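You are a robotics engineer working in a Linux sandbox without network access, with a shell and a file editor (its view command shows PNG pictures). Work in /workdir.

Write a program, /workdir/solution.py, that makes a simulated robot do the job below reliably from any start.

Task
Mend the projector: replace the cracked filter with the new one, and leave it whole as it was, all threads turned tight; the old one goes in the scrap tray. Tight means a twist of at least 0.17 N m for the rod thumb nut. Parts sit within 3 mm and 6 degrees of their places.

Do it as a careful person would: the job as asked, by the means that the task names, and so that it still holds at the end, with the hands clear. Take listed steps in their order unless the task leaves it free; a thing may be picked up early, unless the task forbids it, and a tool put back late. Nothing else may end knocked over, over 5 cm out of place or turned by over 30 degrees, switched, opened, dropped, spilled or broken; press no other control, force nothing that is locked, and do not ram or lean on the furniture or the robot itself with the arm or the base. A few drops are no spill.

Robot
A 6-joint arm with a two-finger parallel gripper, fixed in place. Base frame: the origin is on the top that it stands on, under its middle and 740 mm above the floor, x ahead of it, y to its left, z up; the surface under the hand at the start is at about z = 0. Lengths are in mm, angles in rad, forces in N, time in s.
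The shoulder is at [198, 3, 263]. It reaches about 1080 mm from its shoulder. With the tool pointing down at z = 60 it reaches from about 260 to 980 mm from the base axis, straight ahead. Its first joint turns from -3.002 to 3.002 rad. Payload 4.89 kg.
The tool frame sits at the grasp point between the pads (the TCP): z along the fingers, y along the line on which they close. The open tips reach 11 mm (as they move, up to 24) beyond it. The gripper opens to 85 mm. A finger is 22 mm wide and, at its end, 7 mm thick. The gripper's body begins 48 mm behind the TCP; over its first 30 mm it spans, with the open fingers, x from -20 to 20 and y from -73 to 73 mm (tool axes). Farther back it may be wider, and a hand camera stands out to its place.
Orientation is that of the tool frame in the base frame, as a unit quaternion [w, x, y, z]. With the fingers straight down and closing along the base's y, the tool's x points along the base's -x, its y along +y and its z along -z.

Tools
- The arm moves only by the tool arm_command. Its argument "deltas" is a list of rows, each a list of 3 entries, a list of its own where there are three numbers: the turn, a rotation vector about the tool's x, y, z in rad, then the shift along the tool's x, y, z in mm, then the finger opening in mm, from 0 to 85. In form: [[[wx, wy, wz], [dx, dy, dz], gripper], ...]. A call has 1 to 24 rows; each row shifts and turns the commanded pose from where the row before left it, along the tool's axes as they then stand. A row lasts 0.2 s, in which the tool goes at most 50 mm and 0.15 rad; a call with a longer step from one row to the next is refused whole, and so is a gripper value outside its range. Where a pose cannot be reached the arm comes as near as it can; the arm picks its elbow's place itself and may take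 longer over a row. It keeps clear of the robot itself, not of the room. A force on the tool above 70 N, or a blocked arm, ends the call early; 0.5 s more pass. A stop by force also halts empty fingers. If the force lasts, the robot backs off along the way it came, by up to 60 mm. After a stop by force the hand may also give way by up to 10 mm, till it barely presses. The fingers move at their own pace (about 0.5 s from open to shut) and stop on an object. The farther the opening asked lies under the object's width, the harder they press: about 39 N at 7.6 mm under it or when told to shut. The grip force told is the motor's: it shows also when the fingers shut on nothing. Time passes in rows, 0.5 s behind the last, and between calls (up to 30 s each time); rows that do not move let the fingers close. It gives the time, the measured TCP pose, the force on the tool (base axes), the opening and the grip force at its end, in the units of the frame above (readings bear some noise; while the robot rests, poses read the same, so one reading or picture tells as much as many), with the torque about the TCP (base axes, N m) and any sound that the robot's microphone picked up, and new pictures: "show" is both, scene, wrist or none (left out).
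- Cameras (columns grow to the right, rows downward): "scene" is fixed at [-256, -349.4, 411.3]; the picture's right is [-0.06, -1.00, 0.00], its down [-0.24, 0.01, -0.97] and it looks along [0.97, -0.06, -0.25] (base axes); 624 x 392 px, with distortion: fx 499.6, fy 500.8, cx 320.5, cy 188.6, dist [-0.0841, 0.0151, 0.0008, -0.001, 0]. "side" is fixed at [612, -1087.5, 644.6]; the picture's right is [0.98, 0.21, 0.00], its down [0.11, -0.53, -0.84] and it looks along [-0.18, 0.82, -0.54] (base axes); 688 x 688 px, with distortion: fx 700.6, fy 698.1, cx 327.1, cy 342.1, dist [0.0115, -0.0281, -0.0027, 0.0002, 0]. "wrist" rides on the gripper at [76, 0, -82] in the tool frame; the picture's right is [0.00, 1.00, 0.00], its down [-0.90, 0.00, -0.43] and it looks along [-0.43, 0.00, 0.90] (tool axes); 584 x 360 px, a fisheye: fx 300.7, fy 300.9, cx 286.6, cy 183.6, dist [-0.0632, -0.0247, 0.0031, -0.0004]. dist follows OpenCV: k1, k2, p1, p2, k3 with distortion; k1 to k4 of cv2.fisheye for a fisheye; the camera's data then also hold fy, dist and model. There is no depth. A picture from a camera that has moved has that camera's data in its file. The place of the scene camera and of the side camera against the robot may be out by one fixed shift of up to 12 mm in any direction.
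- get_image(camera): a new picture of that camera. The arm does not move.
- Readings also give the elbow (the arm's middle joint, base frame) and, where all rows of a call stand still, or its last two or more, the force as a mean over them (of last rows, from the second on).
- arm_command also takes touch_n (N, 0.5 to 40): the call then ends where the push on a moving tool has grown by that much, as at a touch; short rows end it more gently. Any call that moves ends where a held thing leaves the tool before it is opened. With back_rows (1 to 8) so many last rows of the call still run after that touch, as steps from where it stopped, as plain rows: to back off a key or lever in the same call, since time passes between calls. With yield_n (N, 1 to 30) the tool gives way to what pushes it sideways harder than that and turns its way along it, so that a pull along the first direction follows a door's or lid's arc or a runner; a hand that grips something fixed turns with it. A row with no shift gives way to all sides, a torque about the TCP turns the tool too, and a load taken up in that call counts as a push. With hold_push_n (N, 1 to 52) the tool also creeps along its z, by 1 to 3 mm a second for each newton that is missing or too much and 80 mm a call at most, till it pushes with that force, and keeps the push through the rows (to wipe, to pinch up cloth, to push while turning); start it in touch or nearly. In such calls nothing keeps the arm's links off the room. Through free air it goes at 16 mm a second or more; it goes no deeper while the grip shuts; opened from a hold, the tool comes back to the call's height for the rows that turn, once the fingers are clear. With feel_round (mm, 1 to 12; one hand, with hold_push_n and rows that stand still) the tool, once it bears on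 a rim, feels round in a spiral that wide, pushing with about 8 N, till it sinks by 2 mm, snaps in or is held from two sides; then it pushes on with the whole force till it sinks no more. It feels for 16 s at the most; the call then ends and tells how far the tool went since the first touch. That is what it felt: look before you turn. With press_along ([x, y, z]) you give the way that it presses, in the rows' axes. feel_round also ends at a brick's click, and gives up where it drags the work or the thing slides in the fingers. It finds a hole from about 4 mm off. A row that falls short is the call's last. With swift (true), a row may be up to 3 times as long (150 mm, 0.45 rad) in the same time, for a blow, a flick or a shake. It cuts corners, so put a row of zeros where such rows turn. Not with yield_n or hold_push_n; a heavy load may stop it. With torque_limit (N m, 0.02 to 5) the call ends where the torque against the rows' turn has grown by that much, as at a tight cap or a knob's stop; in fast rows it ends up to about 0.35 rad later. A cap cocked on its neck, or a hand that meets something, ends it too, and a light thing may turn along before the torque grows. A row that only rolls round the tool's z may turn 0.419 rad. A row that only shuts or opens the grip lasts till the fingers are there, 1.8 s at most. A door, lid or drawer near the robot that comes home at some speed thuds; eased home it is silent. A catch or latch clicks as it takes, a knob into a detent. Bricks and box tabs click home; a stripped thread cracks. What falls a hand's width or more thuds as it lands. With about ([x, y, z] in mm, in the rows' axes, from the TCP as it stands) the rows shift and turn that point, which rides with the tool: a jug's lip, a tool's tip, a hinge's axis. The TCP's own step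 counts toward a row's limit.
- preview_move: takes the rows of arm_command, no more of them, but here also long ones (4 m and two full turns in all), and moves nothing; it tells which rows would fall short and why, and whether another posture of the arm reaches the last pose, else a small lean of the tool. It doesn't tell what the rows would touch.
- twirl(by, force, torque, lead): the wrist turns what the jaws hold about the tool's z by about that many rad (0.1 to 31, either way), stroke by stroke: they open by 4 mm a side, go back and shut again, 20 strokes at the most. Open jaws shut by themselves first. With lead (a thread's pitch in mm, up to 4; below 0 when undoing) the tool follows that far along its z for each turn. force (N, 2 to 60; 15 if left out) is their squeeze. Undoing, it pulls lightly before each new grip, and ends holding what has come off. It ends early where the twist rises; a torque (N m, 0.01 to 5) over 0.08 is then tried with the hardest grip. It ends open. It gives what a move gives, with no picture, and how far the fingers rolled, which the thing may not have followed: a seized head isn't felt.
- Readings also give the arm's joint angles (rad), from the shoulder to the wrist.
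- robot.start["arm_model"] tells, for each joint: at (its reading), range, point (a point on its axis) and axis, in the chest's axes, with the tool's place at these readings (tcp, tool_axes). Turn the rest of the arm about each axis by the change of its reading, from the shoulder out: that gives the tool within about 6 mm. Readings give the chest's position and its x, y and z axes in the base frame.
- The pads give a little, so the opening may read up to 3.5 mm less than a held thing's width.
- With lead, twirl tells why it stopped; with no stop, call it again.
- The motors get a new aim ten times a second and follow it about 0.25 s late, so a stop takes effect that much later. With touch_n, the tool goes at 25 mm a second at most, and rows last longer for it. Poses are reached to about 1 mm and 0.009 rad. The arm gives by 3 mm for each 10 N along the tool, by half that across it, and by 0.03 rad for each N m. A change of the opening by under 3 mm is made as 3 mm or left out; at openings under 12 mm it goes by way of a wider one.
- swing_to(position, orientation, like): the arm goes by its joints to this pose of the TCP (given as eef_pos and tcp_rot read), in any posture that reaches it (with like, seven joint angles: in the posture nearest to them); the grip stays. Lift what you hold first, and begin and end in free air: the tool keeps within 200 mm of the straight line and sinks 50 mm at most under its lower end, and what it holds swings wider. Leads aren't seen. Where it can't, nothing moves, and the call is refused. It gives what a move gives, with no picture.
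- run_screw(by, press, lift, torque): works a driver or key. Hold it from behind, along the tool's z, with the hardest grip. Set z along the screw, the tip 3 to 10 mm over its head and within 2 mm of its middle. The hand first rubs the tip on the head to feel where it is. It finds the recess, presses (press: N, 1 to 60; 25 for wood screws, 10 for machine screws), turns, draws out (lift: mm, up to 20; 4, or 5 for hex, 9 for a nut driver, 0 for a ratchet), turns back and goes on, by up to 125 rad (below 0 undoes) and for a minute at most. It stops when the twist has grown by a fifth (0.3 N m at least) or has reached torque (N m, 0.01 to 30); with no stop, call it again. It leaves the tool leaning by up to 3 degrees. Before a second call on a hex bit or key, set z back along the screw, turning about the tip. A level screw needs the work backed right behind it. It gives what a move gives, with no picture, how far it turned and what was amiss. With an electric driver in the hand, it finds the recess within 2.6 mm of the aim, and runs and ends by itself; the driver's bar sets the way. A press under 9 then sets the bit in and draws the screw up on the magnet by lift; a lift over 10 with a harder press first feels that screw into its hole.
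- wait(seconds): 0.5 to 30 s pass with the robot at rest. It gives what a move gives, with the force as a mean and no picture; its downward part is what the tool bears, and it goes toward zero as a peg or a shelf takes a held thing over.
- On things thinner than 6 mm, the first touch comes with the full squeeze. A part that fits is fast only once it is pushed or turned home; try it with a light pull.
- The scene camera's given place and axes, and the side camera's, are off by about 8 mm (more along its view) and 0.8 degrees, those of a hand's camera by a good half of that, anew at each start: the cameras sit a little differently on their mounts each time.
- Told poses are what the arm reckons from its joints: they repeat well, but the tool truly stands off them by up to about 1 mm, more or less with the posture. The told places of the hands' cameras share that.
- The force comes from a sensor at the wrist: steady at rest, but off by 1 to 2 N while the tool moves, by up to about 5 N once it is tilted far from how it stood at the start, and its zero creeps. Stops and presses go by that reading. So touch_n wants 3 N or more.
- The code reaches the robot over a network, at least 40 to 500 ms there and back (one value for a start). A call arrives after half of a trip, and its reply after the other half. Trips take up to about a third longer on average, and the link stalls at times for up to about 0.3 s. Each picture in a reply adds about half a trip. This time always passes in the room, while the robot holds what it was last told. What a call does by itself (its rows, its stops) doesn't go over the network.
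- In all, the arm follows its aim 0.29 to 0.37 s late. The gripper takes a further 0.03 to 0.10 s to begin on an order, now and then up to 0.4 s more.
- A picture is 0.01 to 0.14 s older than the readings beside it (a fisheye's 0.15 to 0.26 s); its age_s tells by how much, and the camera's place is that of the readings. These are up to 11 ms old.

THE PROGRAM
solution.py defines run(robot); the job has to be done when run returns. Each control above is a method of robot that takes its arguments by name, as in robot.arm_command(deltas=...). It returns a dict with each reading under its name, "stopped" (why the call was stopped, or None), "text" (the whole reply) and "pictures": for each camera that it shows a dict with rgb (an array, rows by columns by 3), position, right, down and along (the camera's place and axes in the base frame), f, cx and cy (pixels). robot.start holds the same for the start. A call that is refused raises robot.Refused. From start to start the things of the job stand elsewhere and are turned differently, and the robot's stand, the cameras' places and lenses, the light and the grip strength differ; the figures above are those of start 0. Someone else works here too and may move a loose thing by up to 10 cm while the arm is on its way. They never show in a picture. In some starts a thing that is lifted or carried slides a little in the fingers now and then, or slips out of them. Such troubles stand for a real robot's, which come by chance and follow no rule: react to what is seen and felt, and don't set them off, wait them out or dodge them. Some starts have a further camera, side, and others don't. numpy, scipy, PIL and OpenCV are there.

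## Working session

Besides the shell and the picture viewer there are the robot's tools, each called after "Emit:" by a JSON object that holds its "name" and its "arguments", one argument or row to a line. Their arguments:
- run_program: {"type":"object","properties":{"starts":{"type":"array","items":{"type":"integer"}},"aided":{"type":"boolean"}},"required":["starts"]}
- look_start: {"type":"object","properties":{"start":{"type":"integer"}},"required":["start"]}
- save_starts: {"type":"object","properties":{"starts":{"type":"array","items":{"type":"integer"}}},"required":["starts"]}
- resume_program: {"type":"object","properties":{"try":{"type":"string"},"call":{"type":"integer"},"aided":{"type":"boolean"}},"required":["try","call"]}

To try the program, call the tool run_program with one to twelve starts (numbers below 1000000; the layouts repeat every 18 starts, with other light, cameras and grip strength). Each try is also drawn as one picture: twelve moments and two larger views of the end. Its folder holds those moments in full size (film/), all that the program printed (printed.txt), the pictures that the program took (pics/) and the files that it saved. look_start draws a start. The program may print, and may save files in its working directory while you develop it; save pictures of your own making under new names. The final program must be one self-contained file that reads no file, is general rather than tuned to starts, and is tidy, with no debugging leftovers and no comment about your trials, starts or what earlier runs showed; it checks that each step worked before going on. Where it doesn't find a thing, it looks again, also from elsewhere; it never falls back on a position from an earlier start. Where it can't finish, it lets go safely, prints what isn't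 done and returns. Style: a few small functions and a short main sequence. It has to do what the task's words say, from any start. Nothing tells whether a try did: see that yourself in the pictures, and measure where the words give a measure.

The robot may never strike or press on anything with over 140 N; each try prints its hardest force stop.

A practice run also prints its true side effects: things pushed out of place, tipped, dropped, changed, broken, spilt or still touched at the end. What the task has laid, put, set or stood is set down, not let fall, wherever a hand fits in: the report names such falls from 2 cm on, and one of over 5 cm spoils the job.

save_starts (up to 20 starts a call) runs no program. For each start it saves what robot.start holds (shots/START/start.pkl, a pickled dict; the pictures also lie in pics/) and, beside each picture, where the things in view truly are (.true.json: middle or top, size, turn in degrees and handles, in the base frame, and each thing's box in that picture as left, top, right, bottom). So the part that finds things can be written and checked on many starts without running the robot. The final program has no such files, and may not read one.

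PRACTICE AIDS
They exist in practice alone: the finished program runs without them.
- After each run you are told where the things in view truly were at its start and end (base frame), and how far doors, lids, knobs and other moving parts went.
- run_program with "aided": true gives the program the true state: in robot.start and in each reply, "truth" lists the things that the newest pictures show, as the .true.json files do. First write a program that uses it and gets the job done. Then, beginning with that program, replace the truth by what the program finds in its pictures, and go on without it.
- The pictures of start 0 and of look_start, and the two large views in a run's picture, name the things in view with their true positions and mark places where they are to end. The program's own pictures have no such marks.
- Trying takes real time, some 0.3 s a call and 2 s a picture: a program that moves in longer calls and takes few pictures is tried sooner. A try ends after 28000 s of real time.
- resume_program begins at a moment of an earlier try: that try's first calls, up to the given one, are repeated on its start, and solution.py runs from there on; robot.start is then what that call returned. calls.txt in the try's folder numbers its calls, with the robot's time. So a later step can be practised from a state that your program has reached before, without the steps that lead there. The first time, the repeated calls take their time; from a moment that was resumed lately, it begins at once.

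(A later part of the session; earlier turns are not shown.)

```bash
cd /workdir; for s in 208; do grep -v "costs" runs/029_start$s/log.txt | sed 's/array//g' | cut -c1-260 | head -130; done; ls runs/029_start208
```

```text
#0 0s == find_projector []
#1 0s PREVIEW would fall short: row 14, 15, 16, 17 (row 14: the arm would meet the robot's body; short by 26.0 mm and 0.087 
#2 0s PREVIEW would fall short: row 14, 15, 16, 17 (row 14: the arm would meet the robot's body; short by 26.0 mm and 0.087 
#3 0s PREVIEW would fall short: row 14, 15, 16, 17 (row 14: the arm would meet the robot's body; short by 26.0 mm and 0.087 
#4 0s PREVIEW would fall short: row 14, 15, 16, 17 (row 14: the arm would meet the robot's body; short by 26.0 mm and 0.087 
#5 0s PREVIEW would fall short: row 14, 15, 16, 17 (row 14: the arm would meet the robot's body; short by 26.0 mm and 0.087 
#6 0s PREVIEW would fall short: row 14, 15, 16, 17 (row 14: the arm would meet the robot's body; short by 26.0 mm and 0.087 
#7 0s PREVIEW would fall short: row 14, 15, 16 (row 14: the arm would meet the robot's body; short by 13.0 mm and 0.052 rad;
#8 0s PREVIEW would fall short: row 14, 15, 16 (row 14: the arm would meet the robot's body; short by 13.0 mm and 0.052 rad;
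#9 0s PREVIEW would fall short: row 14, 15, 16 (row 14: the arm would meet the robot's body; short by 13.0 mm and 0.052 rad;
#10 0s PREVIEW would fall short: row 14, 15, 16 (row 14: the arm would meet the robot's body; short by 13.0 mm and 0.052 rad;
#11 0s PREVIEW would fall short: row 14, 15, 16 (row 14: the arm would meet the robot's body; short by 13.0 mm and 0.052 rad;
#12 0s PREVIEW would fall short: row 14, 15, 16 (row 14: the arm would meet the robot's body; short by 13.0 mm and 0.052 rad;
#13 0s travel [340, 340, 340, 340, 340, 340, 340, 340, 340, 340, 340, 340, 340, 340, 340, 340, 340, 340, 340, 340, 340, 340, 340, 340, 340, 380] [  46.59 -457.03  380.  ]
#40 62s cal 8 [ 1.08 -0.25 -2.09] [ 5.14 -0.2  -2.19] [ 157.93 -384.52] 89.9 0.92
#40 62s == take_off_nut [-34.0]
#41 62s travel [150, 150, 150, 150, 150, 150, 150, 150, 150, 150, 150, 150, 150, 150, 150, 150, 150, 150, 150, 150, 175] [ 157.86 -418.52  175.  ]
#44 69s travel [175, 175, 175, 175, 175, 175, 175, 175, 175, 175, 175] [ 157.86 -418.52  175.  ]
#47 74s travel [175, 175, 175, 175, 175, 175, 175, 175, 175, 175, 175] [ 157.86 -418.52  175.  ]
#49 78s on rods NUT 3 [[1.0, ([ 0.06, -0.15, -0.22])]]
#51 80s travel [150, 150, 150, 150, 150, 150, 150, 150, 150, 150, 150, 150, 150] [ 157.86 -418.52  150.  ]
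#54 87s straddle 0.15 [ 0.14 -0.38 -0.15]
#55 152s twirl None -15.18 [157.8, -418.6, 122.5]
#56 225s twirl None -15.71 [158.0, -418.6, 124.8]
#57 271s twirl it has come off its thread and is still held -9.43 [157.7, -418.5, 131.2]
#58 272s grip 24.4 34.0 [-0.4, 0.2, -0.5]
#60 274s travel [151, 151, 151, 151, 150, 130, 104, 77, 68, 68, 68, 68] [ 160.   -555.     68.35]
#61 277s INDUCED DROP [161.2, -527.1, 68.0]
#61 277s SETBACK the part slipped out of the fingers
#61 277s == take_off_nut [-34.0]
#62 277s travel [90, 90, 90, 90, 89, 99, 104, 120, 120, 120, 120, 110, 110, 109, 109, 109, 175] [ 157.86 -418.52  175.  ]
#65 283s travel [175, 175, 175, 175, 175, 175, 175, 175, 175, 175, 175] [ 157.86 -418.52  175.  ]
#68 287s travel [175, 175, 175, 175, 175, 175, 175, 175, 175, 175, 175] [ 157.86 -418.52  175.  ]
#70 292s on rods NUT 3 [[0.19, ([ 2.63, -0.53,  6.28])]]
#70 292s == take_off_nut [34.0]
#71 292s travel [175, 175, 175, 175, 175, 175, 175, 175, 175, 175, 175, 175, 175, 175, 175, 175, 175, 175, 175] [ 157.99 -350.52  175.  ]
#74 298s travel [175, 175, 175, 175, 175, 175, 175, 175, 175, 175, 175] [ 157.99 -350.52  175.  ]
#77 303s travel [175, 175, 175, 175, 175, 175, 175, 175, 175, 175, 175] [ 157.99 -350.52  175.  ]
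#79 307s on rods NUT 3 [[1.0, ([0.03, 0.08, 0.23])]]
#81 309s travel [150, 150, 150, 150, 150, 150, 150, 150, 150, 150, 150, 150, 150, 150, 150, 150] [ 157.99 -350.52  150.  ]
#85 318s straddle 0.23 [-0.09 -0.28  0.23]
#86 384s twirl None -15.18 [157.9, -350.3, 123.5]
#87 446s twirl None -12.57 [157.6, -351.1, 124.8]
#88 518s twirl it has come off its thread and is still held -15.71 [157.7, -350.2, 131.6]
#89 519s grip 24.4 33.7 [-0.5, 0.5, -0.4]
#91 521s travel [151, 151, 151, 151, 151, 151, 150, 104, 78, 68, 68] [ 165.07 -549.93   68.35]
#92 523s INDUCED DROP [164.1, -416.8, 150.9]
#92 523s SETBACK the part slipped out of the fingers
#92 523s == take_off_nut [34.0]
#93 523s travel [151, 151, 151, 151, 151, 151, 151, 151, 151, 151, 151, 151, 151, 151, 151, 151, 151, 151, 151, 151, 151, 151, 151, 151, 151, 151, 175] [ 157.99 -350.52  175.  ]
#97 532s travel [175, 175, 175, 175, 175, 175, 175, 175, 175, 175, 175] [ 157.99 -350.52  175.  ]
#100 536s travel [175, 175, 175, 175, 175, 175, 175, 175, 175, 175, 175] [ 157.99 -350.52  175.  ]
#102 541s on rods NUT 3 [[0.19, ([ 0.41, -0.02, 13.69])]]
#102 541s == scrap_filter []
#103 541s travel [136, 136, 136, 136, 136, 136, 136, 136, 136, 136, 136, 136, 136, 109, 100, 100, 100, 100, 100, 100, 100, 100] [  56.81 -492.98  100.  ]
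#106 548s travel [100, 100, 100, 100, 100, 100, 100, 100, 100, 100, 100] [  56.81 -492.98  100.  ]
#109 553s travel [100, 100, 100, 100, 100, 100, 100, 100, 100, 100, 100] [  56.81 -492.98  100.  ]
#111 557s seen scrap tray TRAY [  57.13 -489.53    0.  ] [ 0.   42.33] 0.96 lead [  56.81 -492.98]
#111 557s TRUTH [['new filte', [189.0, -658.0, 9.0], 12.0, 0], ['rod thumb', [161.0, -378.0, 94.0], -121.0, 0], ['rod thumb', [163.0, -500.0, 8.0], 20.0, 0], ['cracked f', [158.0, -385.0, 85.0], -90.0, 0]]
#112 557s travel [100, 100, 109, 116, 136, 136, 136, 136, 136, 136, 136, 136, 136, 136, 136, 136, 136, 175] [ 157.93 -384.52  175.  ]
#115 564s travel [175, 175, 175, 175, 175, 175, 175, 175, 175, 175, 175] [ 157.93 -384.52  175.  ]
#118 568s travel [175, 175, 175, 175, 175, 175, 175, 175, 175, 175, 175] [ 157.93 -384.52  175.  ]
#120 573s on rods FITTED_FILTER 3 [[0.51, ([-0.21,  0.16, -0.12])]]
#121 573s travel [137, 137, 137, 136, 120, 150, 156, 156, 156, 260, 260, 260, 136, 220, 220, 220, 220, 205, 205, 150] [ 188.19 -658.02  100.  ]
#126 586s travel [100, 140, 140, 140, 140, 140, 140, 110, 100, 100, 100] [ 188.19 -658.02  100.  ]
#129 591s travel [100, 100, 100, 100, 100, 100, 100, 100, 100, 100, 100] [ 188.19 -658.02  100.  ]
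#131 596s seen cracked filter FILTER [ 188.57 -657.55    0.03] [ 0.66 12.39] 0.98 lead [ 188.19 -658.02]
#132 596s travel [100, 100, 100, 100, 116, 116, 116, 110, 110, 110, 110, 100, 100, 109, 109, 109, 109, 136, 136, 136] [ 131.72 -407.68  136.4 ]
#135 603s travel [136, 136, 136, 136, 136, 136, 136, 136, 136, 136, 136] [ 131.72 -407.68  136.4 ]
#138 608s travel [136, 136, 136, 136, 136, 136, 136, 136, 136, 136, 136] [ 131.72 -407.68  136.4 ]
#141 612s travel [136, 136, 136, 136, 136, 136, 136, 136, 136, 136, 136, 136, 136, 136, 136, 136, 136, 136, 136] [ 144.28 -350.9   136.4 ]
#144 632s travel [136, 136, 136, 136, 136, 136, 109, 109, 109, 109, 109] [ 144.28 -350.9   109.4 ]
#147 637s travel [109, 109, 109, 109, 109, 109, 109, 109, 136, 136, 136] [ 144.28 -350.9   136.4 ]
#150 641s travel [136, 136, 136, 136, 136, 136, 136, 136, 136, 136, 136, 136, 136, 136, 136, 136, 136, 136, 136, 136] [ 156.79 -477.1   136.4 ]
#153 650s travel [136, 136, 136, 136, 136, 136, 110, 110, 110, 110, 110] [ 156.79 -477.1   110.4 ]
#156 655s travel [111, 111, 110, 110, 110, 110, 136, 136, 136, 136, 136] [ 156.79 -477.1   136.4 ]
#159 659s PREVIEW would fall short: row 7, 8, 9, 10, 11, 12, 13, 14 (row 7: the arm would meet the robot's body; short by 5.0 mm
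#160 659s PREVIEW would fall short: row 7, 8, 9, 10, 11, 12, 13, 14 (row 7: the arm would meet the robot's body; short by 5.0 mm
#161 659s PREVIEW would fall short: row 7, 8, 9, 10, 11, 12, 13, 14 (row 7: the arm would meet the robot's body; short by 5.0 mm
#162 659s PREVIEW would fall short: row 7, 8, 9, 10, 11, 12, 13, 14 (row 7: the arm would meet the robot's body; short by 5.0 mm
#163 659s PREVIEW would fall short: row 9, 10, 11, 12, 13, 14 (row 9: the arm would meet the robot's body; short by 25.0 mm and 
#164 659s PREVIEW would fall short: row 10, 11, 12, 13, 14, 15, 16 (row 10: the arm would meet the robot's body; short by 24.0 m
#165 659s PREVIEW would fall short: row 10, 11, 12, 13 (row 10: the arm would meet the robot's body; short by 6.0 mm and 0.122 r
#166 659s PREVIEW would fall short: row 10, 11, 12, 13 (row 10: the arm would meet the robot's body; short by 6.0 mm and 0.122 r
#167 659s PREVIEW would fall short: row 10, 11, 12, 13 (row 10: the arm would meet the robot's body; short by 6.0 mm and 0.122 r
#168 659s PREVIEW would fall short: row 10, 11, 12, 13 (row 10: the arm would meet the robot's body; short by 6.0 mm and 0.122 r
#169 659s PREVIEW would fall short: row 13, 14 (row 13: the arm would meet the robot's body; short by 5.0 mm and 0.105 rad; no c
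#170 659s PREVIEW would fall short: row 14, 15, 16 (row 14: the arm would meet the robot's body; short by 17.0 mm and 0.087 rad;
#171 659s travel [136, 136, 136, 136, 136, 136, 116, 116, 116, 116, 116, 116, 116, 116, 116, 116, 116, 116, 116, 116, 116, 116, 116, 116, 116] [  93.95 -478.8   116.4 ]
#175 680s PREVIEW would fall short: row 4, 5, 6, 7, 8, 9, 10 (row 4: the arm would meet the robot's body; short by 6.0 mm and 0.
#176 680s PREVIEW would fall short: row 4, 5, 6, 7, 8, 9, 10 (row 4: the arm would meet the robot's body; short by 6.0 mm and 0.
#177 680s PREVIEW would fall short: row 4, 5, 6, 7, 8, 9, 10 (row 4: the arm would meet the robot's body; short by 6.0 mm and 0.
#178 680s PREVIEW would fall short: row 4, 5, 6, 7, 8, 9, 10 (row 4: the arm would meet the robot's body; short by 6.0 mm and 0.
#179 680s PREVIEW would fall short: row 6, 7, 8, 9, 10, 12, 13 (row 6: the arm would meet the robot's body; short by 15.0 mm and
#180 680s PREVIEW would fall short: row 9, 10, 11, 12, 13, 14, 15, 16, 17, 18 (row 9: the arm would meet the robot's body; short
#181 680s PREVIEW would fall short: row 8, 9, 10 (row 8: the arm would meet the robot's body; short by 12.0 mm and 0.14 rad; no 
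#182 680s PREVIEW would fall short: row 8, 9, 10 (row 8: the arm would meet the robot's body; short by 12.0 mm and 0.14 rad; no 
#183 680s PREVIEW would fall short: row 8, 9, 10 (row 8: the arm would meet the robot's body; short by 12.0 mm and 0.14 rad; no 
#184 680s PREVIEW would fall short: row 8, 9, 10 (row 8: the arm would meet the robot's body; short by 12.0 mm and 0.14 rad; no 
#185 680s PREVIEW would fall short: row 10, 12, 13 (row 10: the arm would meet the robot's body; short by 5.0 mm and 0.052 rad; 
#186 680s PREVIEW would fall short: row 13, 14, 15, 16, 17, 18 (row 13: the arm would meet the robot's body; short by 4.0 mm and
#187 680s travel [116, 116, 109, 100, 100, 100, 100, 100, 100, 100, 100] [  93.95 -478.8   100.  ]
#190 688s PREVIEW would fall short: row 8, 9, 10 (row 8: the arm would meet the robot's body; short by 12.0 mm and 0.14 rad; no 
#191 688s PREVIEW would fall short: row 8, 9, 10 (row 8: the arm would meet the robot's body; short by 12.0 mm and 0.14 rad; no 
#192 688s PREVIEW would fall short: row 8, 9, 10 (row 8: the arm would meet the robot's body; short by 12.0 mm and 0.14 rad; no 
#193 688s PREVIEW would fall short: row 8, 9, 10 (row 8: the arm would meet the robot's body; short by 12.0 mm and 0.14 rad; no 
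#194 688s PREVIEW would fall short: row 11, 13, 14 (row 11: the arm would meet the robot's body; short by 5.0 mm and 0.052 rad; 
#195 688s PREVIEW would fall short: row 13, 14, 15, 16, 17, 18 (row 13: the arm would meet the robot's body; short by 4.0 mm and
#196 688s travel [100, 100, 100, 100, 100, 100, 100, 100, 100, 100, 100] [  93.95 -478.8   100.4 ]
#199 694s travel [100, 100, 100, 100, 100, 100, 100, 100, 100, 100, 100, 100, 100, 100, 100] [ 140.87 -691.6   100.  ]
#202 699s travel [100, 100, 100, 100, 100, 100, 100, 100, 100, 100, 100] [ 140.87 -691.6   100.  ]
#205 704s travel [100, 100, 100, 100, 100, 100, 100, 100, 100, 100, 100] [ 140.87 -691.6   100.  ]
#208 708s travel [100, 100, 100, 100, 100, 100, 100, 110, 110, 110, 110, 109, 136, 136, 136, 136, 136, 136, 136] [ 142.07 -309.87  136.4 ]
#211 718s travel [136, 136, 136, 136, 136, 136, 122, 122, 122, 122, 122, 122] [ 159.65 -267.44  121.8 ]
#214 723s travel [147, 157, 162, 168, 173, 173, 173, 173, 173, 153, 136, 136] [ 202.07 -309.87  136.4 ]
#217 728s travel [153, 153, 153, 138, 136, 136, 116, 130, 130, 130, 130, 123, 123] [ 191.06 -554.03  112.59]
#221 744s travel [137, 156, 177, 260, 270, 270, 270, 270, 270, 270, 270, 270, 260, 136, 136] [ 191.06 -554.03  136.4 ]
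#224 751s travel [220, 220, 220, 220, 220, 220, 220, 220, 220, 220, 150] [ 208.63 -596.46  136.4 ]
#227 758s seen cracked filter FILTER [ 188.56 -657.29   -0.07] [   0.63 -167.49] 0.99 lead [ 251.06 -554.03]
#228 758s travel [136, 136, 136, 100, 100, 100, 100] [ 208.06 -669.5   100.  ]
#231 768s travel [110, 205, 205, 205, 205, 205, 205, 205, 100, 100, 100] [ 190.49 -627.07  100.  ]
#234 774s travel [100, 116, 136, 165, 260, 260, 260, 260, 260, 260, 150] [ 208.06 -584.64  136.4 ]
#237 781s seen cracked filter FILTER [ 188.56 -657.45   -0.18] [ 0.49 12.38] 1.0 lead [ 250.49 -627.07]
#238 781s travel [261, 271, 287, 287, 287, 271, 271, 271, 261, 220, 220, 220, 220, 220, 220, 220, 220, 205, 150] [ 247.71 -666.99  100.  ]
#242 793s travel [205, 205, 205, 205, 205, 205, 205, 205, 140, 140, 140] [ 265.28 -709.41  110.  ]
#246 800s travel [110, 110, 110, 110, 110, 110, 110, 110, 110, 110, 110] [ 247.71 -666.99  110.4 ]
#248 805s seen cracked filter FILTER [ 188.65 -657.43   -0.28] [ 0.75 12.35] 0.99 lead [ 307.71 -666.99]
#249 805s travel [260, 270, 306, 306, 306, 306, 306, 306, 306, 306, 306, 306, 306, 306, 286, 260, 193, 173, 150] [ 217.28 -415.38  143.98]
#254 816s travel [161, 163, 163, 163, 163, 163, 163, 163, 162, 162, 162, 157, 155, 146, 143, 136, 134, 128, 123, 123] [ 217.28 -415.38  117.88]
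#258 824s travel [123, 128, 128, 135, 143, 143, 143] [ 217.28 -415.38  142.89]
calls.txt
film
film.png
log.txt
pics
printed.txt
solution.py
trace.txt
```

```bash
cd /workdir; grep -v "costs\|PREVIEW" runs/029_start208/log.txt | sed 's/array//g' | cut -c1-260 | awk 'NR>72' | head -90
```

```text
#214 723s travel [147, 157, 162, 168, 173, 173, 173, 173, 173, 153, 136, 136] [ 202.07 -309.87  136.4 ]
#217 728s travel [153, 153, 153, 138, 136, 136, 116, 130, 130, 130, 130, 123, 123] [ 191.06 -554.03  112.59]
#221 744s travel [137, 156, 177, 260, 270, 270, 270, 270, 270, 270, 270, 270, 260, 136, 136] [ 191.06 -554.03  136.4 ]
#224 751s travel [220, 220, 220, 220, 220, 220, 220, 220, 220, 220, 150] [ 208.63 -596.46  136.4 ]
#227 758s seen cracked filter FILTER [ 188.56 -657.29   -0.07] [   0.63 -167.49] 0.99 lead [ 251.06 -554.03]
#228 758s travel [136, 136, 136, 100, 100, 100, 100] [ 208.06 -669.5   100.  ]
#231 768s travel [110, 205, 205, 205, 205, 205, 205, 205, 100, 100, 100] [ 190.49 -627.07  100.  ]
#234 774s travel [100, 116, 136, 165, 260, 260, 260, 260, 260, 260, 150] [ 208.06 -584.64  136.4 ]
#237 781s seen cracked filter FILTER [ 188.56 -657.45   -0.18] [ 0.49 12.38] 1.0 lead [ 250.49 -627.07]
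#238 781s travel [261, 271, 287, 287, 287, 271, 271, 271, 261, 220, 220, 220, 220, 220, 220, 220, 220, 205, 150] [ 247.71 -666.99  100.  ]
#242 793s travel [205, 205, 205, 205, 205, 205, 205, 205, 140, 140, 140] [ 265.28 -709.41  110.  ]
#246 800s travel [110, 110, 110, 110, 110, 110, 110, 110, 110, 110, 110] [ 247.71 -666.99  110.4 ]
#248 805s seen cracked filter FILTER [ 188.65 -657.43   -0.28] [ 0.75 12.35] 0.99 lead [ 307.71 -666.99]
#249 805s travel [260, 270, 306, 306, 306, 306, 306, 306, 306, 306, 306, 306, 306, 306, 286, 260, 193, 173, 150] [ 217.28 -415.38  143.98]
#254 816s travel [161, 163, 163, 163, 163, 163, 163, 163, 162, 162, 162, 157, 155, 146, 143, 136, 134, 128, 123, 123] [ 217.28 -415.38  117.88]
#258 824s travel [123, 128, 128, 135, 143, 143, 143] [ 217.28 -415.38  142.89]
#261 828s travel [143, 143, 136, 136, 136, 136, 136, 136, 136, 136, 136, 136, 136, 136, 136, 136, 136] [ 105.52 -291.59  136.4 ]
#264 848s travel [136, 136, 136, 136, 136, 136, 136, 136, 100, 100, 100, 100] [ 165.52 -291.59  100.  ]
#267 853s travel [100, 100, 100, 100, 100, 100, 100, 100, 100, 100] [ 105.52 -291.59  100.  ]
#270 857s travel [100, 100, 100, 100, 136, 136, 136, 136, 136, 109, 109, 109, 136, 136, 136, 136, 136, 136, 136] [ 182.39 -428.59  109.4 ]
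#274 866s travel [110, 136, 136, 136, 136, 136, 136, 136, 136, 136, 136] [ 182.39 -428.59  136.4 ]
#277 871s travel [136, 136, 136, 136, 136, 136, 109, 109, 109, 109, 109] [ 182.39 -428.59  109.4 ]
#292 875s travel [109, 109, 136, 136, 136, 136, 136, 136, 136, 136, 380] [  73.99 -433.81  380.  ]
#295 907s travel [380, 380, 380, 380, 380, 380, 380, 380, 380, 380, 380, 380, 380] [ 247.25 -289.54  380.  ]
#298 920s travel [380, 380, 380, 380, 380, 380, 380, 380, 380, 380, 380] [  98.7  -151.94  380.  ]
#301 931s travel [380, 380, 380, 380, 380, 380, 380, 380, 380, 380, 380, 380, 380, 380, 380, 380, 380, 380] [  80.94 -527.95  380.  ]
#304 949s travel [380, 380, 380, 380, 380, 380, 380, 380, 380, 380, 380] [ 294.14 -473.66  380.  ]
#307 961s travel [306, 306, 306, 306, 306, 306, 306, 306, 306, 221, 220, 220, 220, 205, 205] [ 169.92 -583.65  205.  ]
#310 967s travel [205, 205, 140, 140, 140, 100, 100, 100, 100, 100, 100] [ 191.   -695.59  100.  ]
#313 972s travel [100, 100, 100, 100, 100, 100, 100, 100, 100, 100, 100] [ 169.92 -583.65  100.  ]
#328 977s travel [100, 100, 100, 100, 100, 100, 100, 100, 100, 100, 100, 100, 100, 380] [  93.95 -478.8   380.  ]
#349 999s travel [380, 380, 380, 380] [  93.95 -478.8   380.  ]
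#364 1007s travel [109, 109, 109, 109, 109, 109, 109, 109, 109, 109, 109, 109, 109] [  93.95 -478.8   109.4 ]
#379 1017s travel [109, 109, 100, 100, 100, 100, 100, 100, 100, 100, 100] [  93.95 -478.8   100.  ]
#394 1025s travel [100, 100, 100, 100, 100, 100, 100, 100, 136, 136, 136] [  93.95 -478.8   136.4 ]
#409 1033s travel [137, 137, 137, 136, 380] [  90.89 -435.57  380.  ]
#412 1050s travel [380, 380, 380, 380, 380, 380, 380, 380, 380, 380, 380, 380] [ 249.11 -294.51  380.  ]
#415 1062s travel [380, 380, 380, 380, 380, 380, 380, 380, 380, 380] [ 367.15 -167.8   380.  ]
#418 1072s travel [306, 306, 306, 306, 306, 306, 306, 241] [ 481.71 -238.5   241.4 ]
#421 1077s travel [242, 242, 242, 261, 261, 270, 270, 270, 270, 270, 260, 260, 260, 260, 260, 260] [ 506.3  -270.13  260.4 ]
#424 1082s travel [261, 261, 261, 261, 261, 260, 260, 260, 260, 220, 220] [ 506.3  -270.13  220.  ]
#427 1087s travel [220, 220, 220, 220, 220, 220, 220] [ 516.16 -251.87  220.  ]
#430 1091s travel [220, 220, 220, 220, 220, 220, 260, 270, 270, 270, 270, 286, 286, 286, 286] [ 491.38 -210.5   286.4 ]
#433 1096s travel [286, 286, 286, 286, 286, 286, 286, 286, 286, 260, 260] [ 491.38 -210.5   260.4 ]
#436 1101s travel [306, 306, 306, 306, 306, 306, 306, 306, 306, 306, 241, 241] [359.18 -27.4  241.4 ]
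#439 1106s travel [306, 306, 306, 306, 306, 306, 306, 306, 306, 306, 306, 260, 233] [299.18  32.6  233.  ]
#448 1112s travel [233, 270, 306, 306, 306, 306, 306, 306, 260] [ 341.95 -100.07  260.4 ]
#451 1118s travel [261, 261, 260, 260, 260, 260, 260, 380] [410.   0. 380.]
#454 1134s travel [211, 241, 241, 241, 211, 211, 233, 233, 233, 306, 306, 306, 306, 306, 306, 306, 306, 270, 210, 210, 150] [ 211.5  -252.06  137.13]
#459 1146s travel [156, 174, 190, 190, 190, 190, 210, 210, 210, 181, 181, 181, 161, 161, 156, 136, 136, 116, 100, 100, 100] [ 229.07 -209.64  100.  ]
#462 1152s travel [100, 108, 138, 138, 138, 138] [ 271.5  -192.06  138.  ]
#465 1156s travel [233, 271, 306, 306, 306, 306, 306, 306, 306, 306, 306, 306, 306, 306, 306, 260, 150] [ 479.61 -487.02  136.4 ]
#470 1172s travel [165, 165, 260, 260, 260, 260, 260, 260, 140, 140, 140] [ 479.61 -487.02  140.  ]
#473 1177s travel [205, 205, 205, 205, 205, 205, 205, 205, 205, 205, 110, 110] [ 522.03 -469.45  100.  ]
#477 1184s travel [340, 340, 340, 340, 340, 340, 340, 340, 340, 340, 340, 340, 340, 340, 340, 340, 340, 340, 340, 340, 340, 340, 340, 340, 340, 340, 340, 340, 340, 340, 340, 340, 205, 205, 260, 260, 270, 306, 306, 306, 306, 306, 306, 241, 211, 150] [342.1  286
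#478 1188s STOP stopped in row 13: the force on the tool passed its limit at 80 N (the readings are from after the stop); the commanded pose is now the measured one [557.2, -381.0, 340.2]
#478 1188s TRUTH [['new filte', [189.0, -658.0, 9.0], 12.0, 0], ['rod thumb', [161.0, -378.0, 94.0], -121.0, 0], ['rod thumb', [163.0, -500.0, 8.0], 20.0, 0], ['cracked f', [158.0, -385.0, 85.0], -90.0, 0]]
#478 1188s SETBACK the arm was stopped on its way
#478 1188s == scrap_filter []
#479 1188s travel [340, 340, 233, 233, 247, 311, 311, 311, 310, 310, 310, 310, 309, 305, 305, 305, 305, 305, 259, 120, 100, 100, 100, 100, 100, 100, 100] [  51.01 -492.84  100.  ]
#481 1198s TRUTH [['new filte', [189.0, -658.0, 9.0], 12.0, 0], ['rod thumb', [161.0, -378.0, 94.0], -121.0, 0], ['rod thumb', [163.0, -500.0, 8.0], 20.0, 0], ['cracked f', [158.0, -385.0, 85.0], -90.0, 0]]
#481 1198s SETBACK the arm was stopped on its way
#481 1198s == scrap_filter []
#482 1198s travel [100, 100, 100, 100, 100] [  51.01 -492.84  100.  ]
#485 1201s travel [100, 100, 100, 100, 100, 100, 100, 100, 100, 100, 100] [  51.01 -492.84  100.  ]
#488 1205s travel [100, 100, 100, 100, 100, 100, 100, 100, 100, 100, 100] [  51.01 -492.84  100.  ]
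#490 1210s seen scrap tray TRAY [  57.15 -489.61    0.  ] [ 0.   42.27] 0.62 lead [  51.01 -492.84]
#490 1210s TRUTH [['new filte', [189.0, -658.0, 9.0], 12.0, 0], ['rod thumb', [161.0, -378.0, 94.0], -121.0, 0], ['rod thumb', [163.0, -500.0, 8.0], 20.0, 0], ['cracked f', [158.0, -385.0, 85.0], -90.0, 0]]
#491 1210s travel [100, 100, 100, 109, 136, 136, 136, 136, 136, 136, 136, 136, 136, 136, 109, 109, 109, 175] [ 157.93 -384.52  175.  ]
#494 1217s travel [175, 175, 175, 175, 175, 175, 175, 175, 175, 175, 175] [ 157.93 -384.52  175.  ]
#497 1221s travel [175, 175, 175, 175, 175, 175, 175, 175, 175, 175, 175] [ 157.93 -384.52  175.  ]
#499 1226s on rods FITTED_FILTER 3 [[0.51, ([-0.19,  0.23,  0.6 ])]]
#500 1226s travel [136, 136, 136, 136, 136, 136, 136, 109, 110, 110, 110, 110, 110, 110, 110, 100, 100, 100, 100, 100] [ 188.57 -657.91  100.  ]
#503 1233s travel [100, 100, 100, 100, 100, 100, 100, 100, 100, 100, 100] [ 188.57 -657.91  100.  ]
#506 1238s travel [100, 100, 100, 100, 100, 100, 100, 100, 100, 100, 100] [ 188.57 -657.91  100.  ]
#508 1242s seen cracked filter FILTER [ 188.36 -657.56   -0.46] [ 0.5  12.43] 0.99 lead [ 188.57 -657.91]
#509 1242s travel [100, 100, 100, 100, 100, 100, 100, 110, 110, 110, 110, 110, 110, 110, 109, 109, 109, 109, 109] [ 162.85 -421.56  109.4 ]
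#512 1250s travel [109, 109, 109, 109, 100, 100, 100, 100, 100, 100, 100] [ 162.85 -421.56  100.  ]
#515 1254s travel [109, 109, 109, 109, 109, 116, 116, 116, 116, 116, 116] [ 162.85 -421.56  116.4 ]
#518 1259s travel [136, 136, 136, 136, 136, 136, 136, 136, 136, 136, 109, 109, 109, 100, 100, 100, 100, 100, 100] [ 162.41 -308.14  100.  ]
#521 1291s travel [100, 100, 100, 100, 100, 100, 109, 109, 109, 109, 109] [ 162.41 -308.14  109.4 ]
#524 1296s travel [136, 136, 136, 136, 136, 136, 136, 136, 136, 136, 136] [ 162.41 -308.14  136.4 ]
#533 1300s travel [136, 136, 136, 136, 136, 145, 181, 181, 205, 306, 306, 306, 306, 306, 306, 306] [ 302.94 -194.31  306.4 ]
#536 1310s travel [306, 306, 306, 286, 270, 270, 211, 211, 181, 138, 138] [ 279.42 -183.99  138.  ]
#545 1315s travel [174, 174, 174, 270, 306, 306, 306, 306, 306, 306, 306] [ 302.94 -194.31  306.4 ]
#548 1322s travel [306, 306, 306, 306, 306, 306, 286, 306, 306, 306, 306, 306, 286, 270, 270, 260, 184, 184, 178, 177, 174, 165, 145, 145] [ 180.53 -470.25  136.4 ]
#553 1341s travel [136, 136, 136, 136, 136, 135, 135, 135, 127, 119, 119] [ 180.53 -470.25  100.  ]
#557 1348s travel [100, 100, 100, 109, 109, 136, 136, 136, 136, 136, 136] [ 180.53 -470.25  136.4 ]
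#560 1352s travel [136, 136, 136, 100, 156, 181, 286, 306, 306, 306, 306, 260, 220, 220, 220, 205, 205, 100, 100] [ 316.53 -694.46  100.  ]
#564 1375s travel [100, 100, 100, 100, 100, 100, 100, 100, 100, 100, 100] [ 316.53 -694.46  100.  ]
```

```bash
cd /workdir; grep -v "costs\|PREVIEW" runs/029_start207/log.txt | sed 's/array//g' | cut -c1-260 | grep -n "" | sed -n '95,150p'; for s in 203 213 210; do echo == $s; grep -B3 "STOP\|SETBACK the arm" runs/029_start$s/log.txt | sed 's/array//g' | cut -c1-260; done
```

```text
95:#180 737s travel [100, 100, 260, 260, 260, 260, 260, 260, 260, 145, 145, 145] [ 409.74 -286.58  145.  ]
96:#183 743s travel [145, 145, 100, 100, 100, 100, 100, 100, 100, 100] [ 367.31 -304.16  100.  ]
97:#185 747s seen cracked filter FILTER [ 409.82 -345.3    -0.12] [0.06 8.08] 0.99 lead [ 409.74 -346.58]
98:#185 747s TRUTH [['new filte', [122.0, -346.0, 9.0], -53.0, 0], ['rod thumb', [416.0, -245.0, 8.0], -36.0, 0], ['rod thumb', [247.0, -403.0, 8.0], 116.0, 180], ['cracked f', [409.0, -344.0, 9.0], -172.0, 0]]
99:#187 750s travel [66, 66, 66, 145, 233, 233, 150] [ 409.82 -345.31   66.18]
100:#190 759s hover 0.95 [ 0.25  0.32 -0.61] [ 409.82 -345.31   24.18] [-171.92    0.  ]
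101:#192 763s straddle 0.32 [ 0.28 -0.19  0.32]
102:#193 764s grip 44.0 28.3 [0.0, -0.9, 1.4]
103:#195 768s travel [320, 320, 145, 66, 66, 66, 66, 66, 66, 66, 66, 66, 66, 66, 71] [ 317.01 -446.73   70.52]
104:#198 776s hover 0.65 [-0.13 -1.7  -1.17] [ 317.01 -446.73   28.52] [87.52  0.11]
105:#200 780s set down 5.88 [317.1, -446.7, 34.4] 0.11
106:#202 782s == scrap_filter []
107:#203 782s travel [76, 76, 76, 76, 100] [ 334.2  -457.45  100.  ]
108:#206 786s travel [100, 100, 100, 100, 100, 100, 100, 100, 100, 100, 100] [ 334.2  -457.45  100.  ]
109:#209 790s travel [100, 100, 100, 100, 100, 100, 100, 100, 100, 100, 100] [ 334.2  -457.45  100.  ]
110:#211 794s seen scrap tray TRAY [ 317.1  -446.65    0.  ] [ 0.   87.54] 0.97 lead [ 334.2  -457.45]
111:#211 794s TRUTH [['new filte', [122.0, -346.0, 9.0], -53.0, 0], ['rod thumb', [416.0, -245.0, 8.0], -36.0, 0], ['rod thumb', [247.0, -403.0, 8.0], 116.0, 180], ['cracked f', [317.0, -446.0, 13.0], 88.0, 0]]
112:#212 794s travel [100, 100, 100, 100, 100, 100, 100, 100, 100, 100, 100, 109, 109, 109, 109, 109, 109, 100, 175] [ 258.33 -285.67  175.  ]
113:#215 800s travel [175, 175, 175, 175, 175, 175, 175, 175, 175, 175, 175] [ 258.33 -285.67  175.  ]
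114:#218 805s travel [175, 175, 175, 175, 175, 175, 175, 175, 175, 175, 175] [ 258.33 -285.67  175.  ]
115:#220 809s on rods FITTED_FILTER 3 [[0.99, ([ -0.16,  -0.09, -20.09])]]
116:#221 809s travel [136, 136, 136, 136, 136, 136, 136, 109, 109, 100, 100, 100, 100, 100, 100, 100, 100, 100, 100, 100] [ 319.89 -449.54  100.  ]
117:#224 816s travel [100, 100, 100, 100, 100, 100, 100, 100, 100, 100, 100] [ 319.89 -449.54  100.  ]
118:#227 820s travel [100, 100, 100, 100, 100, 100, 100, 100, 100, 100, 100] [ 319.89 -449.54  100.  ]
119:#229 824s seen cracked filter FILTER [ 317.1  -447.15    3.9 ] [ 0.53 87.56] 0.99 lead [ 319.89 -449.54]
120:#229 824s TRUTH [['new filte', [122.0, -346.0, 9.0], -53.0, 0], ['rod thumb', [416.0, -245.0, 8.0], -36.0, 0], ['rod thumb', [247.0, -403.0, 8.0], 116.0, 180], ['cracked f', [317.0, -446.0, 13.0], 88.0, 0]]
121:#229 824s == fit_filter []
122:#230 824s travel [100, 100, 100, 100, 100, 100, 100, 100, 100, 100, 100, 109, 109, 109, 109, 109, 100, 100, 175] [ 258.33 -285.67  175.  ]
123:#233 833s travel [175, 175, 175, 175, 175, 175, 175, 175, 175, 175, 175] [ 258.33 -285.67  175.  ]
124:#236 837s travel [175, 175, 175, 175, 175, 175, 175, 175, 175, 175, 175] [ 258.33 -285.67  175.  ]
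125:#238 841s on rods FITTED_FILTER 3 [[0.99, ([ -0.36,  -0.16, -19.66])]]
126:#239 841s travel [136, 136, 136, 136, 136, 136, 136, 109, 109, 100, 100, 100, 100, 100, 100, 100, 100, 100, 100, 100] [ 319.47 -449.39  100.  ]
127:#242 848s travel [100, 100, 100, 100, 100, 100, 100, 100, 100, 100, 100] [ 319.47 -449.39  100.  ]
128:#245 852s travel [100, 100, 100, 100, 100, 100, 100, 100, 100, 100, 100] [ 319.47 -449.39  100.  ]
129:#247 856s seen new filter FILTER [ 317.27 -447.23    3.67] [ 0.79 87.55] 0.98 lead [ 319.47 -449.39]
130:#247 856s seen new filter FILTER [ 317.27 -447.24    3.67] [ 0.8  87.55] 0.98 lead [ 319.47 -449.39]
131:#248 856s travel [100, 100, 100, 100, 100, 100, 100, 100, 100, 100, 100, 100, 100, 100, 100, 100, 100, 100, 100, 100, 100, 100] [ 121.86 -340.49  100.  ]
132:#251 866s travel [100, 100, 100, 100, 100, 100, 100, 100, 100, 100, 100] [ 121.86 -340.49  100.  ]
133:#254 870s travel [100, 100, 100, 100, 100, 100, 100, 100, 100, 100, 100] [ 121.86 -340.49  100.  ]
134:#256 874s seen new filter FILTER [ 122.28 -347.41   -0.41] [  0.54 127.07] 0.99 lead [ 121.86 -340.49]
135:#256 874s TRUTH [['new filte', [122.0, -346.0, 9.0], -53.0, 0], ['rod thumb', [416.0, -245.0, 8.0], -36.0, 0], ['rod thumb', [247.0, -403.0, 8.0], 116.0, 180], ['cracked f', [317.0, -446.0, 13.0], 88.0, 0]]
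136:#258 876s travel [66, 66, 66, 66, 66, 66, 66, 66, 66, 66] [ 122.21 -347.43   65.89]
137:#260 880s hover 0.0 [0. 0. 0.] [ 122.21 -347.43   23.89] [127.07   0.  ]
138:#260 880s SETBACK the thing is not where it was seen
139:#260 880s == fit_filter []
140:#261 880s travel [66, 66, 90, 116, 136, 136, 136, 136, 136, 136, 136, 136, 136, 175] [ 258.33 -285.67  175.  ]
141:#264 886s travel [175, 175, 175, 175, 175, 175, 175, 175, 175, 175, 175] [ 258.33 -285.67  175.  ]
142:#267 890s travel [175, 175, 175, 175, 175, 175, 175, 175, 175, 175, 175] [ 258.33 -285.67  175.  ]
143:#269 894s on rods FITTED_FILTER 3 [[1.0, ([ -0.46,  -0.14, -19.55])]]
144:#270 894s travel [136, 136, 136, 136, 136, 109, 100, 100, 100, 100, 100, 100, 100, 100, 100, 100, 100, 100, 100, 100] [ 319.75 -450.53  100.  ]
145:#273 901s travel [100, 100, 100, 100, 100, 100, 100, 100, 100, 100, 100] [ 319.75 -450.53  100.  ]
146:#276 905s travel [100, 100, 100, 100, 100, 100, 100, 100, 100, 100, 100] [ 319.75 -450.53  100.  ]
147:#278 909s seen new filter FILTER [ 317.11 -447.04    3.89] [ 0.56 87.66] 0.99 lead [ 319.75 -450.53]
148:#278 909s seen new filter FILTER [ 317.11 -447.04    3.9 ] [ 0.6  87.65] 0.99 lead [ 319.75 -450.53]
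149:#279 909s travel [100, 100, 100, 100, 100, 100, 100, 100, 100, 136, 136, 136, 136, 136, 136, 136, 136, 136, 136] [ 283.95 -285.99  136.4 ]
150:#282 918s travel [137, 137, 137, 136, 136, 136, 136, 136, 136, 136, 136] [ 283.95 -285.99  136.4 ]
== 203
#290 965s grip 44.1 34.4 [0.4, 0.2, 0.7]
#291 968s costs [1.17 0.9  1.15 0.02 0.94 0.59 0.03 1.1  0.85 1.07 0.42 0.99 0.72 0.13] 3 0.02
#292 968s travel [69, 69, 69, 69, 69, 69, 69, 69, 69, 69, 69, 69, 69, 69, 69, 69, 87] [ 419.22 -586.25   87.41]
#293 973s STOP stopped in row 17: the arm was blocked (hand on something outside); the commanded pose is now the measured one [415.1, -586.6, 73.0]
#293 973s SETBACK the arm was stopped on its way
--
#311 973s PREVIEW would fall short: row 5, 6, 7, 8, 9, 10, 11, 12, 13, 14, 15, 16, 17, 18, 19, 20 (row 5: joint 3 at its end (1 
#312 973s PREVIEW would fall short: row 10 (row 10: joint 3 at its end (1 is at the shoulder); short by 9.0 mm and 0.052 rad; an
#313 973s travel [73, 280, 280, 150] [ 434.24 -585.84   87.41]
#314 982s STOP stopped in row 4: the arm was blocked; the commanded pose is now the measured one [414.6, -586.8, 84.7]
#314 982s SETBACK the arm was stopped on its way
== 213
#399 1021s grip 44.1 43.8 [1.1, -0.1, 1.2]
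#400 1024s costs [1.78 1.22 1.82 0.54 1.31 0.33 0.21 2.75 2.25 2.55 1.14 1.86 0.02 0.38] 12 0.02
#401 1024s travel [68, 340, 340, 340, 340, 340, 340, 340, 340, 340, 340, 340, 340, 340, 340, 340, 340, 82, 81, 79, 107] [ 674.67 -257.07  107.09]
#403 1032s STOP stopped in row 8: the arm was blocked (forearm on something outside); the commanded pose is now the measured one [671.1, -261.4, 158.5]
#403 1032s SETBACK the arm was stopped on its way
#403 1032s costs [1.78 1.22 1.82 0.54 1.31 0.33 0.21 1.55 1.32 1.7  0.82 1.34 0.72 0.38] 40 0.08
#404 1032s travel [107, 107, 107, 107, 107, 107, 107, 107] [ 559.79 -349.99  107.09]
#405 1033s STOP stopped in row 3: the arm was blocked (forearm on something outside); the commanded pose is now the measured one [674.9, -263.5, 158.8]
#405 1033s SETBACK the arm was stopped on its way
== 210
```

```bash
cd /workdir; grep "STOP" runs/029_start208/log.txt | cut -c1-220; echo; grep -v "costs\|PREVIEW" runs/029_start207/log.txt | sed 's/array//g' | cut -c1-260 | grep -n "" | sed -n '170,215p'
```

```text
#478 1188s STOP stopped in row 13: the force on the tool passed its limit at 80 N (the readings are from after the stop); the commanded pose is now the measured one [557.2, -381.0, 340.2]
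#627 1492s STOP stopped in row 14: the force on the tool passed its limit at 75 N (the readings are from after the stop); the commanded pose is now the measured one [554.8, -372.1, 340.8]
#854 1861s STOP stopped in row 23: the force on the tool passed its limit at 70 N (the readings are from after the stop); the commanded pose is now the measured one [392.8, -451.1, 216.6]
#1405 2692s STOP stopped in row 21: the force on the tool passed its limit at 70 N (the readings are from after the stop); the commanded pose is now the measured one [555.8, -105.4, 344.0]
#1516 2898s STOP stopped in row 21: the force on the tool passed its limit at 70 N (the readings are from after the stop); the commanded pose is now the measured one [528.6, -157.4, 342.7]
#1607 3032s STOP stopped in row 4: the force on the tool passed its limit at 88 N (the readings are from after the stop); the commanded pose is now the measured one [488.8, -222.7, 269.7]
#1826 3333s STOP stopped in row 7: the force on the tool passed its limit at 99 N (the readings are from after the stop); the commanded pose is now the measured one [486.1, -227.7, 267.1]
#1828 3335s STOP stopped in row 4: the force on the tool passed its limit at 76 N (the readings are from after the stop); the commanded pose is now the measured one [490.5, -227.2, 263.2]
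#1830 3337s STOP stopped in row 3: the force on the tool passed its limit at 85 N (the readings are from after the stop); the commanded pose is now the measured one [493.6, -224.9, 263.4]
#1832 3338s STOP stopped in row 3: the force on the tool passed its limit at 84 N (the readings are from after the stop); the commanded pose is now the measured one [496.7, -222.5, 263.4]
#1834 3340s STOP stopped in row 3: the force on the tool passed its limit at 75 N (the readings are from after the stop); the commanded pose is now the measured one [499.3, -220.4, 263.3]
#2021 3680s STOP stopped in row 4: the force on the tool passed its limit at 70 N (the readings are from after the stop); the commanded pose is now the measured one [483.8, -206.0, 216.3]
#2155 3926s STOP stopped in row 8: the force on the tool passed its limit at 79 N (the readings are from after the stop); the commanded pose is now the measured one [487.5, -206.4, 214.7]
#2157 3927s STOP stopped in row 3: the force on the tool passed its limit at 97 N (the readings are from after the stop); the commanded pose is now the measured one [491.2, -207.8, 212.5]
#2159 3929s STOP stopped in row 3: the force on the tool passed its limit at 88 N (the readings are from after the stop); the commanded pose is now the measured one [495.3, -208.8, 210.4]

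170:#400 1006s travel [100, 100, 100, 100, 100, 100, 100, 100, 100, 100, 100] [ 319.56 -450.5   100.  ]
171:#402 1010s seen new filter FILTER [ 317.16 -447.19    3.88] [ 0.57 87.63] 0.99 lead [ 319.56 -450.5 ]
172:#402 1010s seen new filter FILTER [ 317.16 -447.19    3.88] [ 0.56 87.63] 0.99 lead [ 319.56 -450.5 ]
173:#403 1010s travel [100, 100, 100, 100, 100, 100, 100, 100, 100, 100, 100, 100, 100, 100, 100, 100, 100, 100, 100, 100, 100, 100] [ 130.44 -357.68  100.  ]
174:#406 1019s travel [100, 100, 100, 100, 100, 100, 100, 100, 100, 100, 100] [ 130.44 -357.68  100.  ]
175:#409 1023s travel [100, 100, 100, 100, 100, 100, 100, 100, 100, 100, 100] [ 130.44 -357.68  100.  ]
176:#411 1027s seen new filter FILTER [ 129.36 -358.65   -0.31] [ 0.07 76.94] 0.99 lead [ 130.44 -357.68]
177:#411 1027s TRUTH [['new filte', [129.0, -358.0, 9.0], -103.0, 0], ['rod thumb', [416.0, -245.0, 8.0], -36.0, 0], ['rod thumb', [247.0, -403.0, 8.0], 116.0, 180], ['cracked f', [317.0, -446.0, 13.0], 88.0, 0]]
178:#413 1032s travel [66, 66, 66, 66, 66, 66, 66, 66, 66, 66, 66, 66] [ 129.36 -358.66   65.99]
179:#415 1036s hover 0.92 [-0.15 -0.63 -0.97] [ 129.36 -358.66   23.99] [76.94  0.  ]
180:#420 1043s straddle 0.51 [-0.26 -0.44  0.51]
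181:#421 1044s grip 44.0 29.6 [-0.5, -0.6, 1.1]
182:#423 1047s travel [66, 76, 120, 150, 150, 150, 150, 150, 150] [ 258.23 -285.81  150.  ]
183:#425 1051s in hand [ 0.85  0.   29.42] -0.1 0.77 was [ 0.2  -0.05 25.01]
184:#429 1058s slide on -0.22 [ 0.25 -0.05] [-1.1, -0.9, 2.0]
185:#431 1061s == fit_filter []
186:#432 1061s travel [147, 147, 147, 147, 147, 147, 147, 147, 175] [ 258.33 -285.67  175.  ]
187:#435 1064s travel [175, 175, 175, 175, 175, 175, 175, 175, 175, 175, 175] [ 258.33 -285.67  175.  ]
188:#438 1069s travel [175, 175, 175, 175, 175, 175, 175, 175, 175, 175, 175] [ 258.33 -285.67  175.  ]
189:#440 1073s on rods FITTED_FILTER 3 [[1.0, ([-0.01, -0.29, -0.12])]]
190:#440 1073s == fit_nut [-34.0]
191:#441 1073s travel [175, 175, 175, 175, 175, 175, 175, 175, 175, 175, 175, 175, 175, 175, 175, 175, 175, 175, 175, 175] [ 258.34 -319.67  175.  ]
192:#444 1079s travel [175, 175, 175, 175, 175, 175, 175, 175, 175, 175, 175] [ 258.34 -319.67  175.  ]
193:#447 1084s travel [175, 175, 175, 175, 175, 175, 175, 175, 175, 175, 175] [ 258.34 -319.67  175.  ]
194:#449 1088s on rods NUT 3 [[0.13, ([0.12, 1.78, 7.4 ])]]
195:#450 1088s travel [136, 136, 136, 136, 136, 136, 136, 109, 109, 100, 100, 100, 100, 100, 100, 100, 100, 100, 100, 100, 100] [ 247.22 -403.37  100.  ]
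196:#453 1094s travel [100, 100, 100, 100, 100, 100, 100, 100, 100, 100, 100] [ 247.22 -403.37  100.  ]
197:#456 1099s travel [100, 100, 100, 100, 100, 100, 100, 116, 116, 116, 116] [ 247.22 -403.37  116.4 ]
198:#458 1103s seen nut NUT [ 247.7  -403.55   15.13] [179.25  -0.08] 0.89 lead [ 247.22 -403.37]
199:#458 1103s TRUTH [['new filte', [258.0, -285.0, 85.0], -90.0, 0], ['rod thumb', [416.0, -245.0, 8.0], -36.0, 0], ['rod thumb', [247.0, -403.0, 8.0], 116.0, 180], ['cracked f', [317.0, -446.0, 13.0], 88.0, 0]]
200:#460 1106s travel [77, 77, 77, 77, 77, 75, 75, 70, 70, 70, 70] [ 237.9  -407.34   70.31]
201:#462 1110s hover 0.69 [ 1.76  0.61 -0.92] [ 237.9  -407.34   28.31] [-159.31   34.38]
202:#464 1114s straddle 0.11 [-0.2   0.04 -0.11]
203:#465 1115s grip 24.9 33.6 [-2.8, 2.2, 0.6]
204:#467 1118s travel [65, 65, 65, 65, 65, 65, 65, 65, 65, 65, 65, 65, 65, 65, 65, 65, 65, 65, 65, 65, 65, 65, 65, 65, 65, 65, 65, 65, 65, 65, 65, 65, 65, 65, 65, 65] [ 165.12 -442.81   64.54]
205:#471 1132s set down 0.16 [164.5, -442.3, 22.7] 57.3
206:#473 1135s SETBACK the arm was stopped on its way
207:#473 1135s == fit_nut [-34.0]
208:#474 1136s SETBACK the arm was stopped on its way
209:#474 1136s == fit_nut [-34.0]
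210:#475 1137s SETBACK the arm was stopped on its way
211:#475 1137s == fit_nut [-34.0]
212:#476 1138s SETBACK the arm was stopped on its way
213:#476 1138s == fit_nut [-34.0]
214:#477 1139s SETBACK the arm was stopped on its way
215:#477 1139s == fit_nut [-34.0]
```

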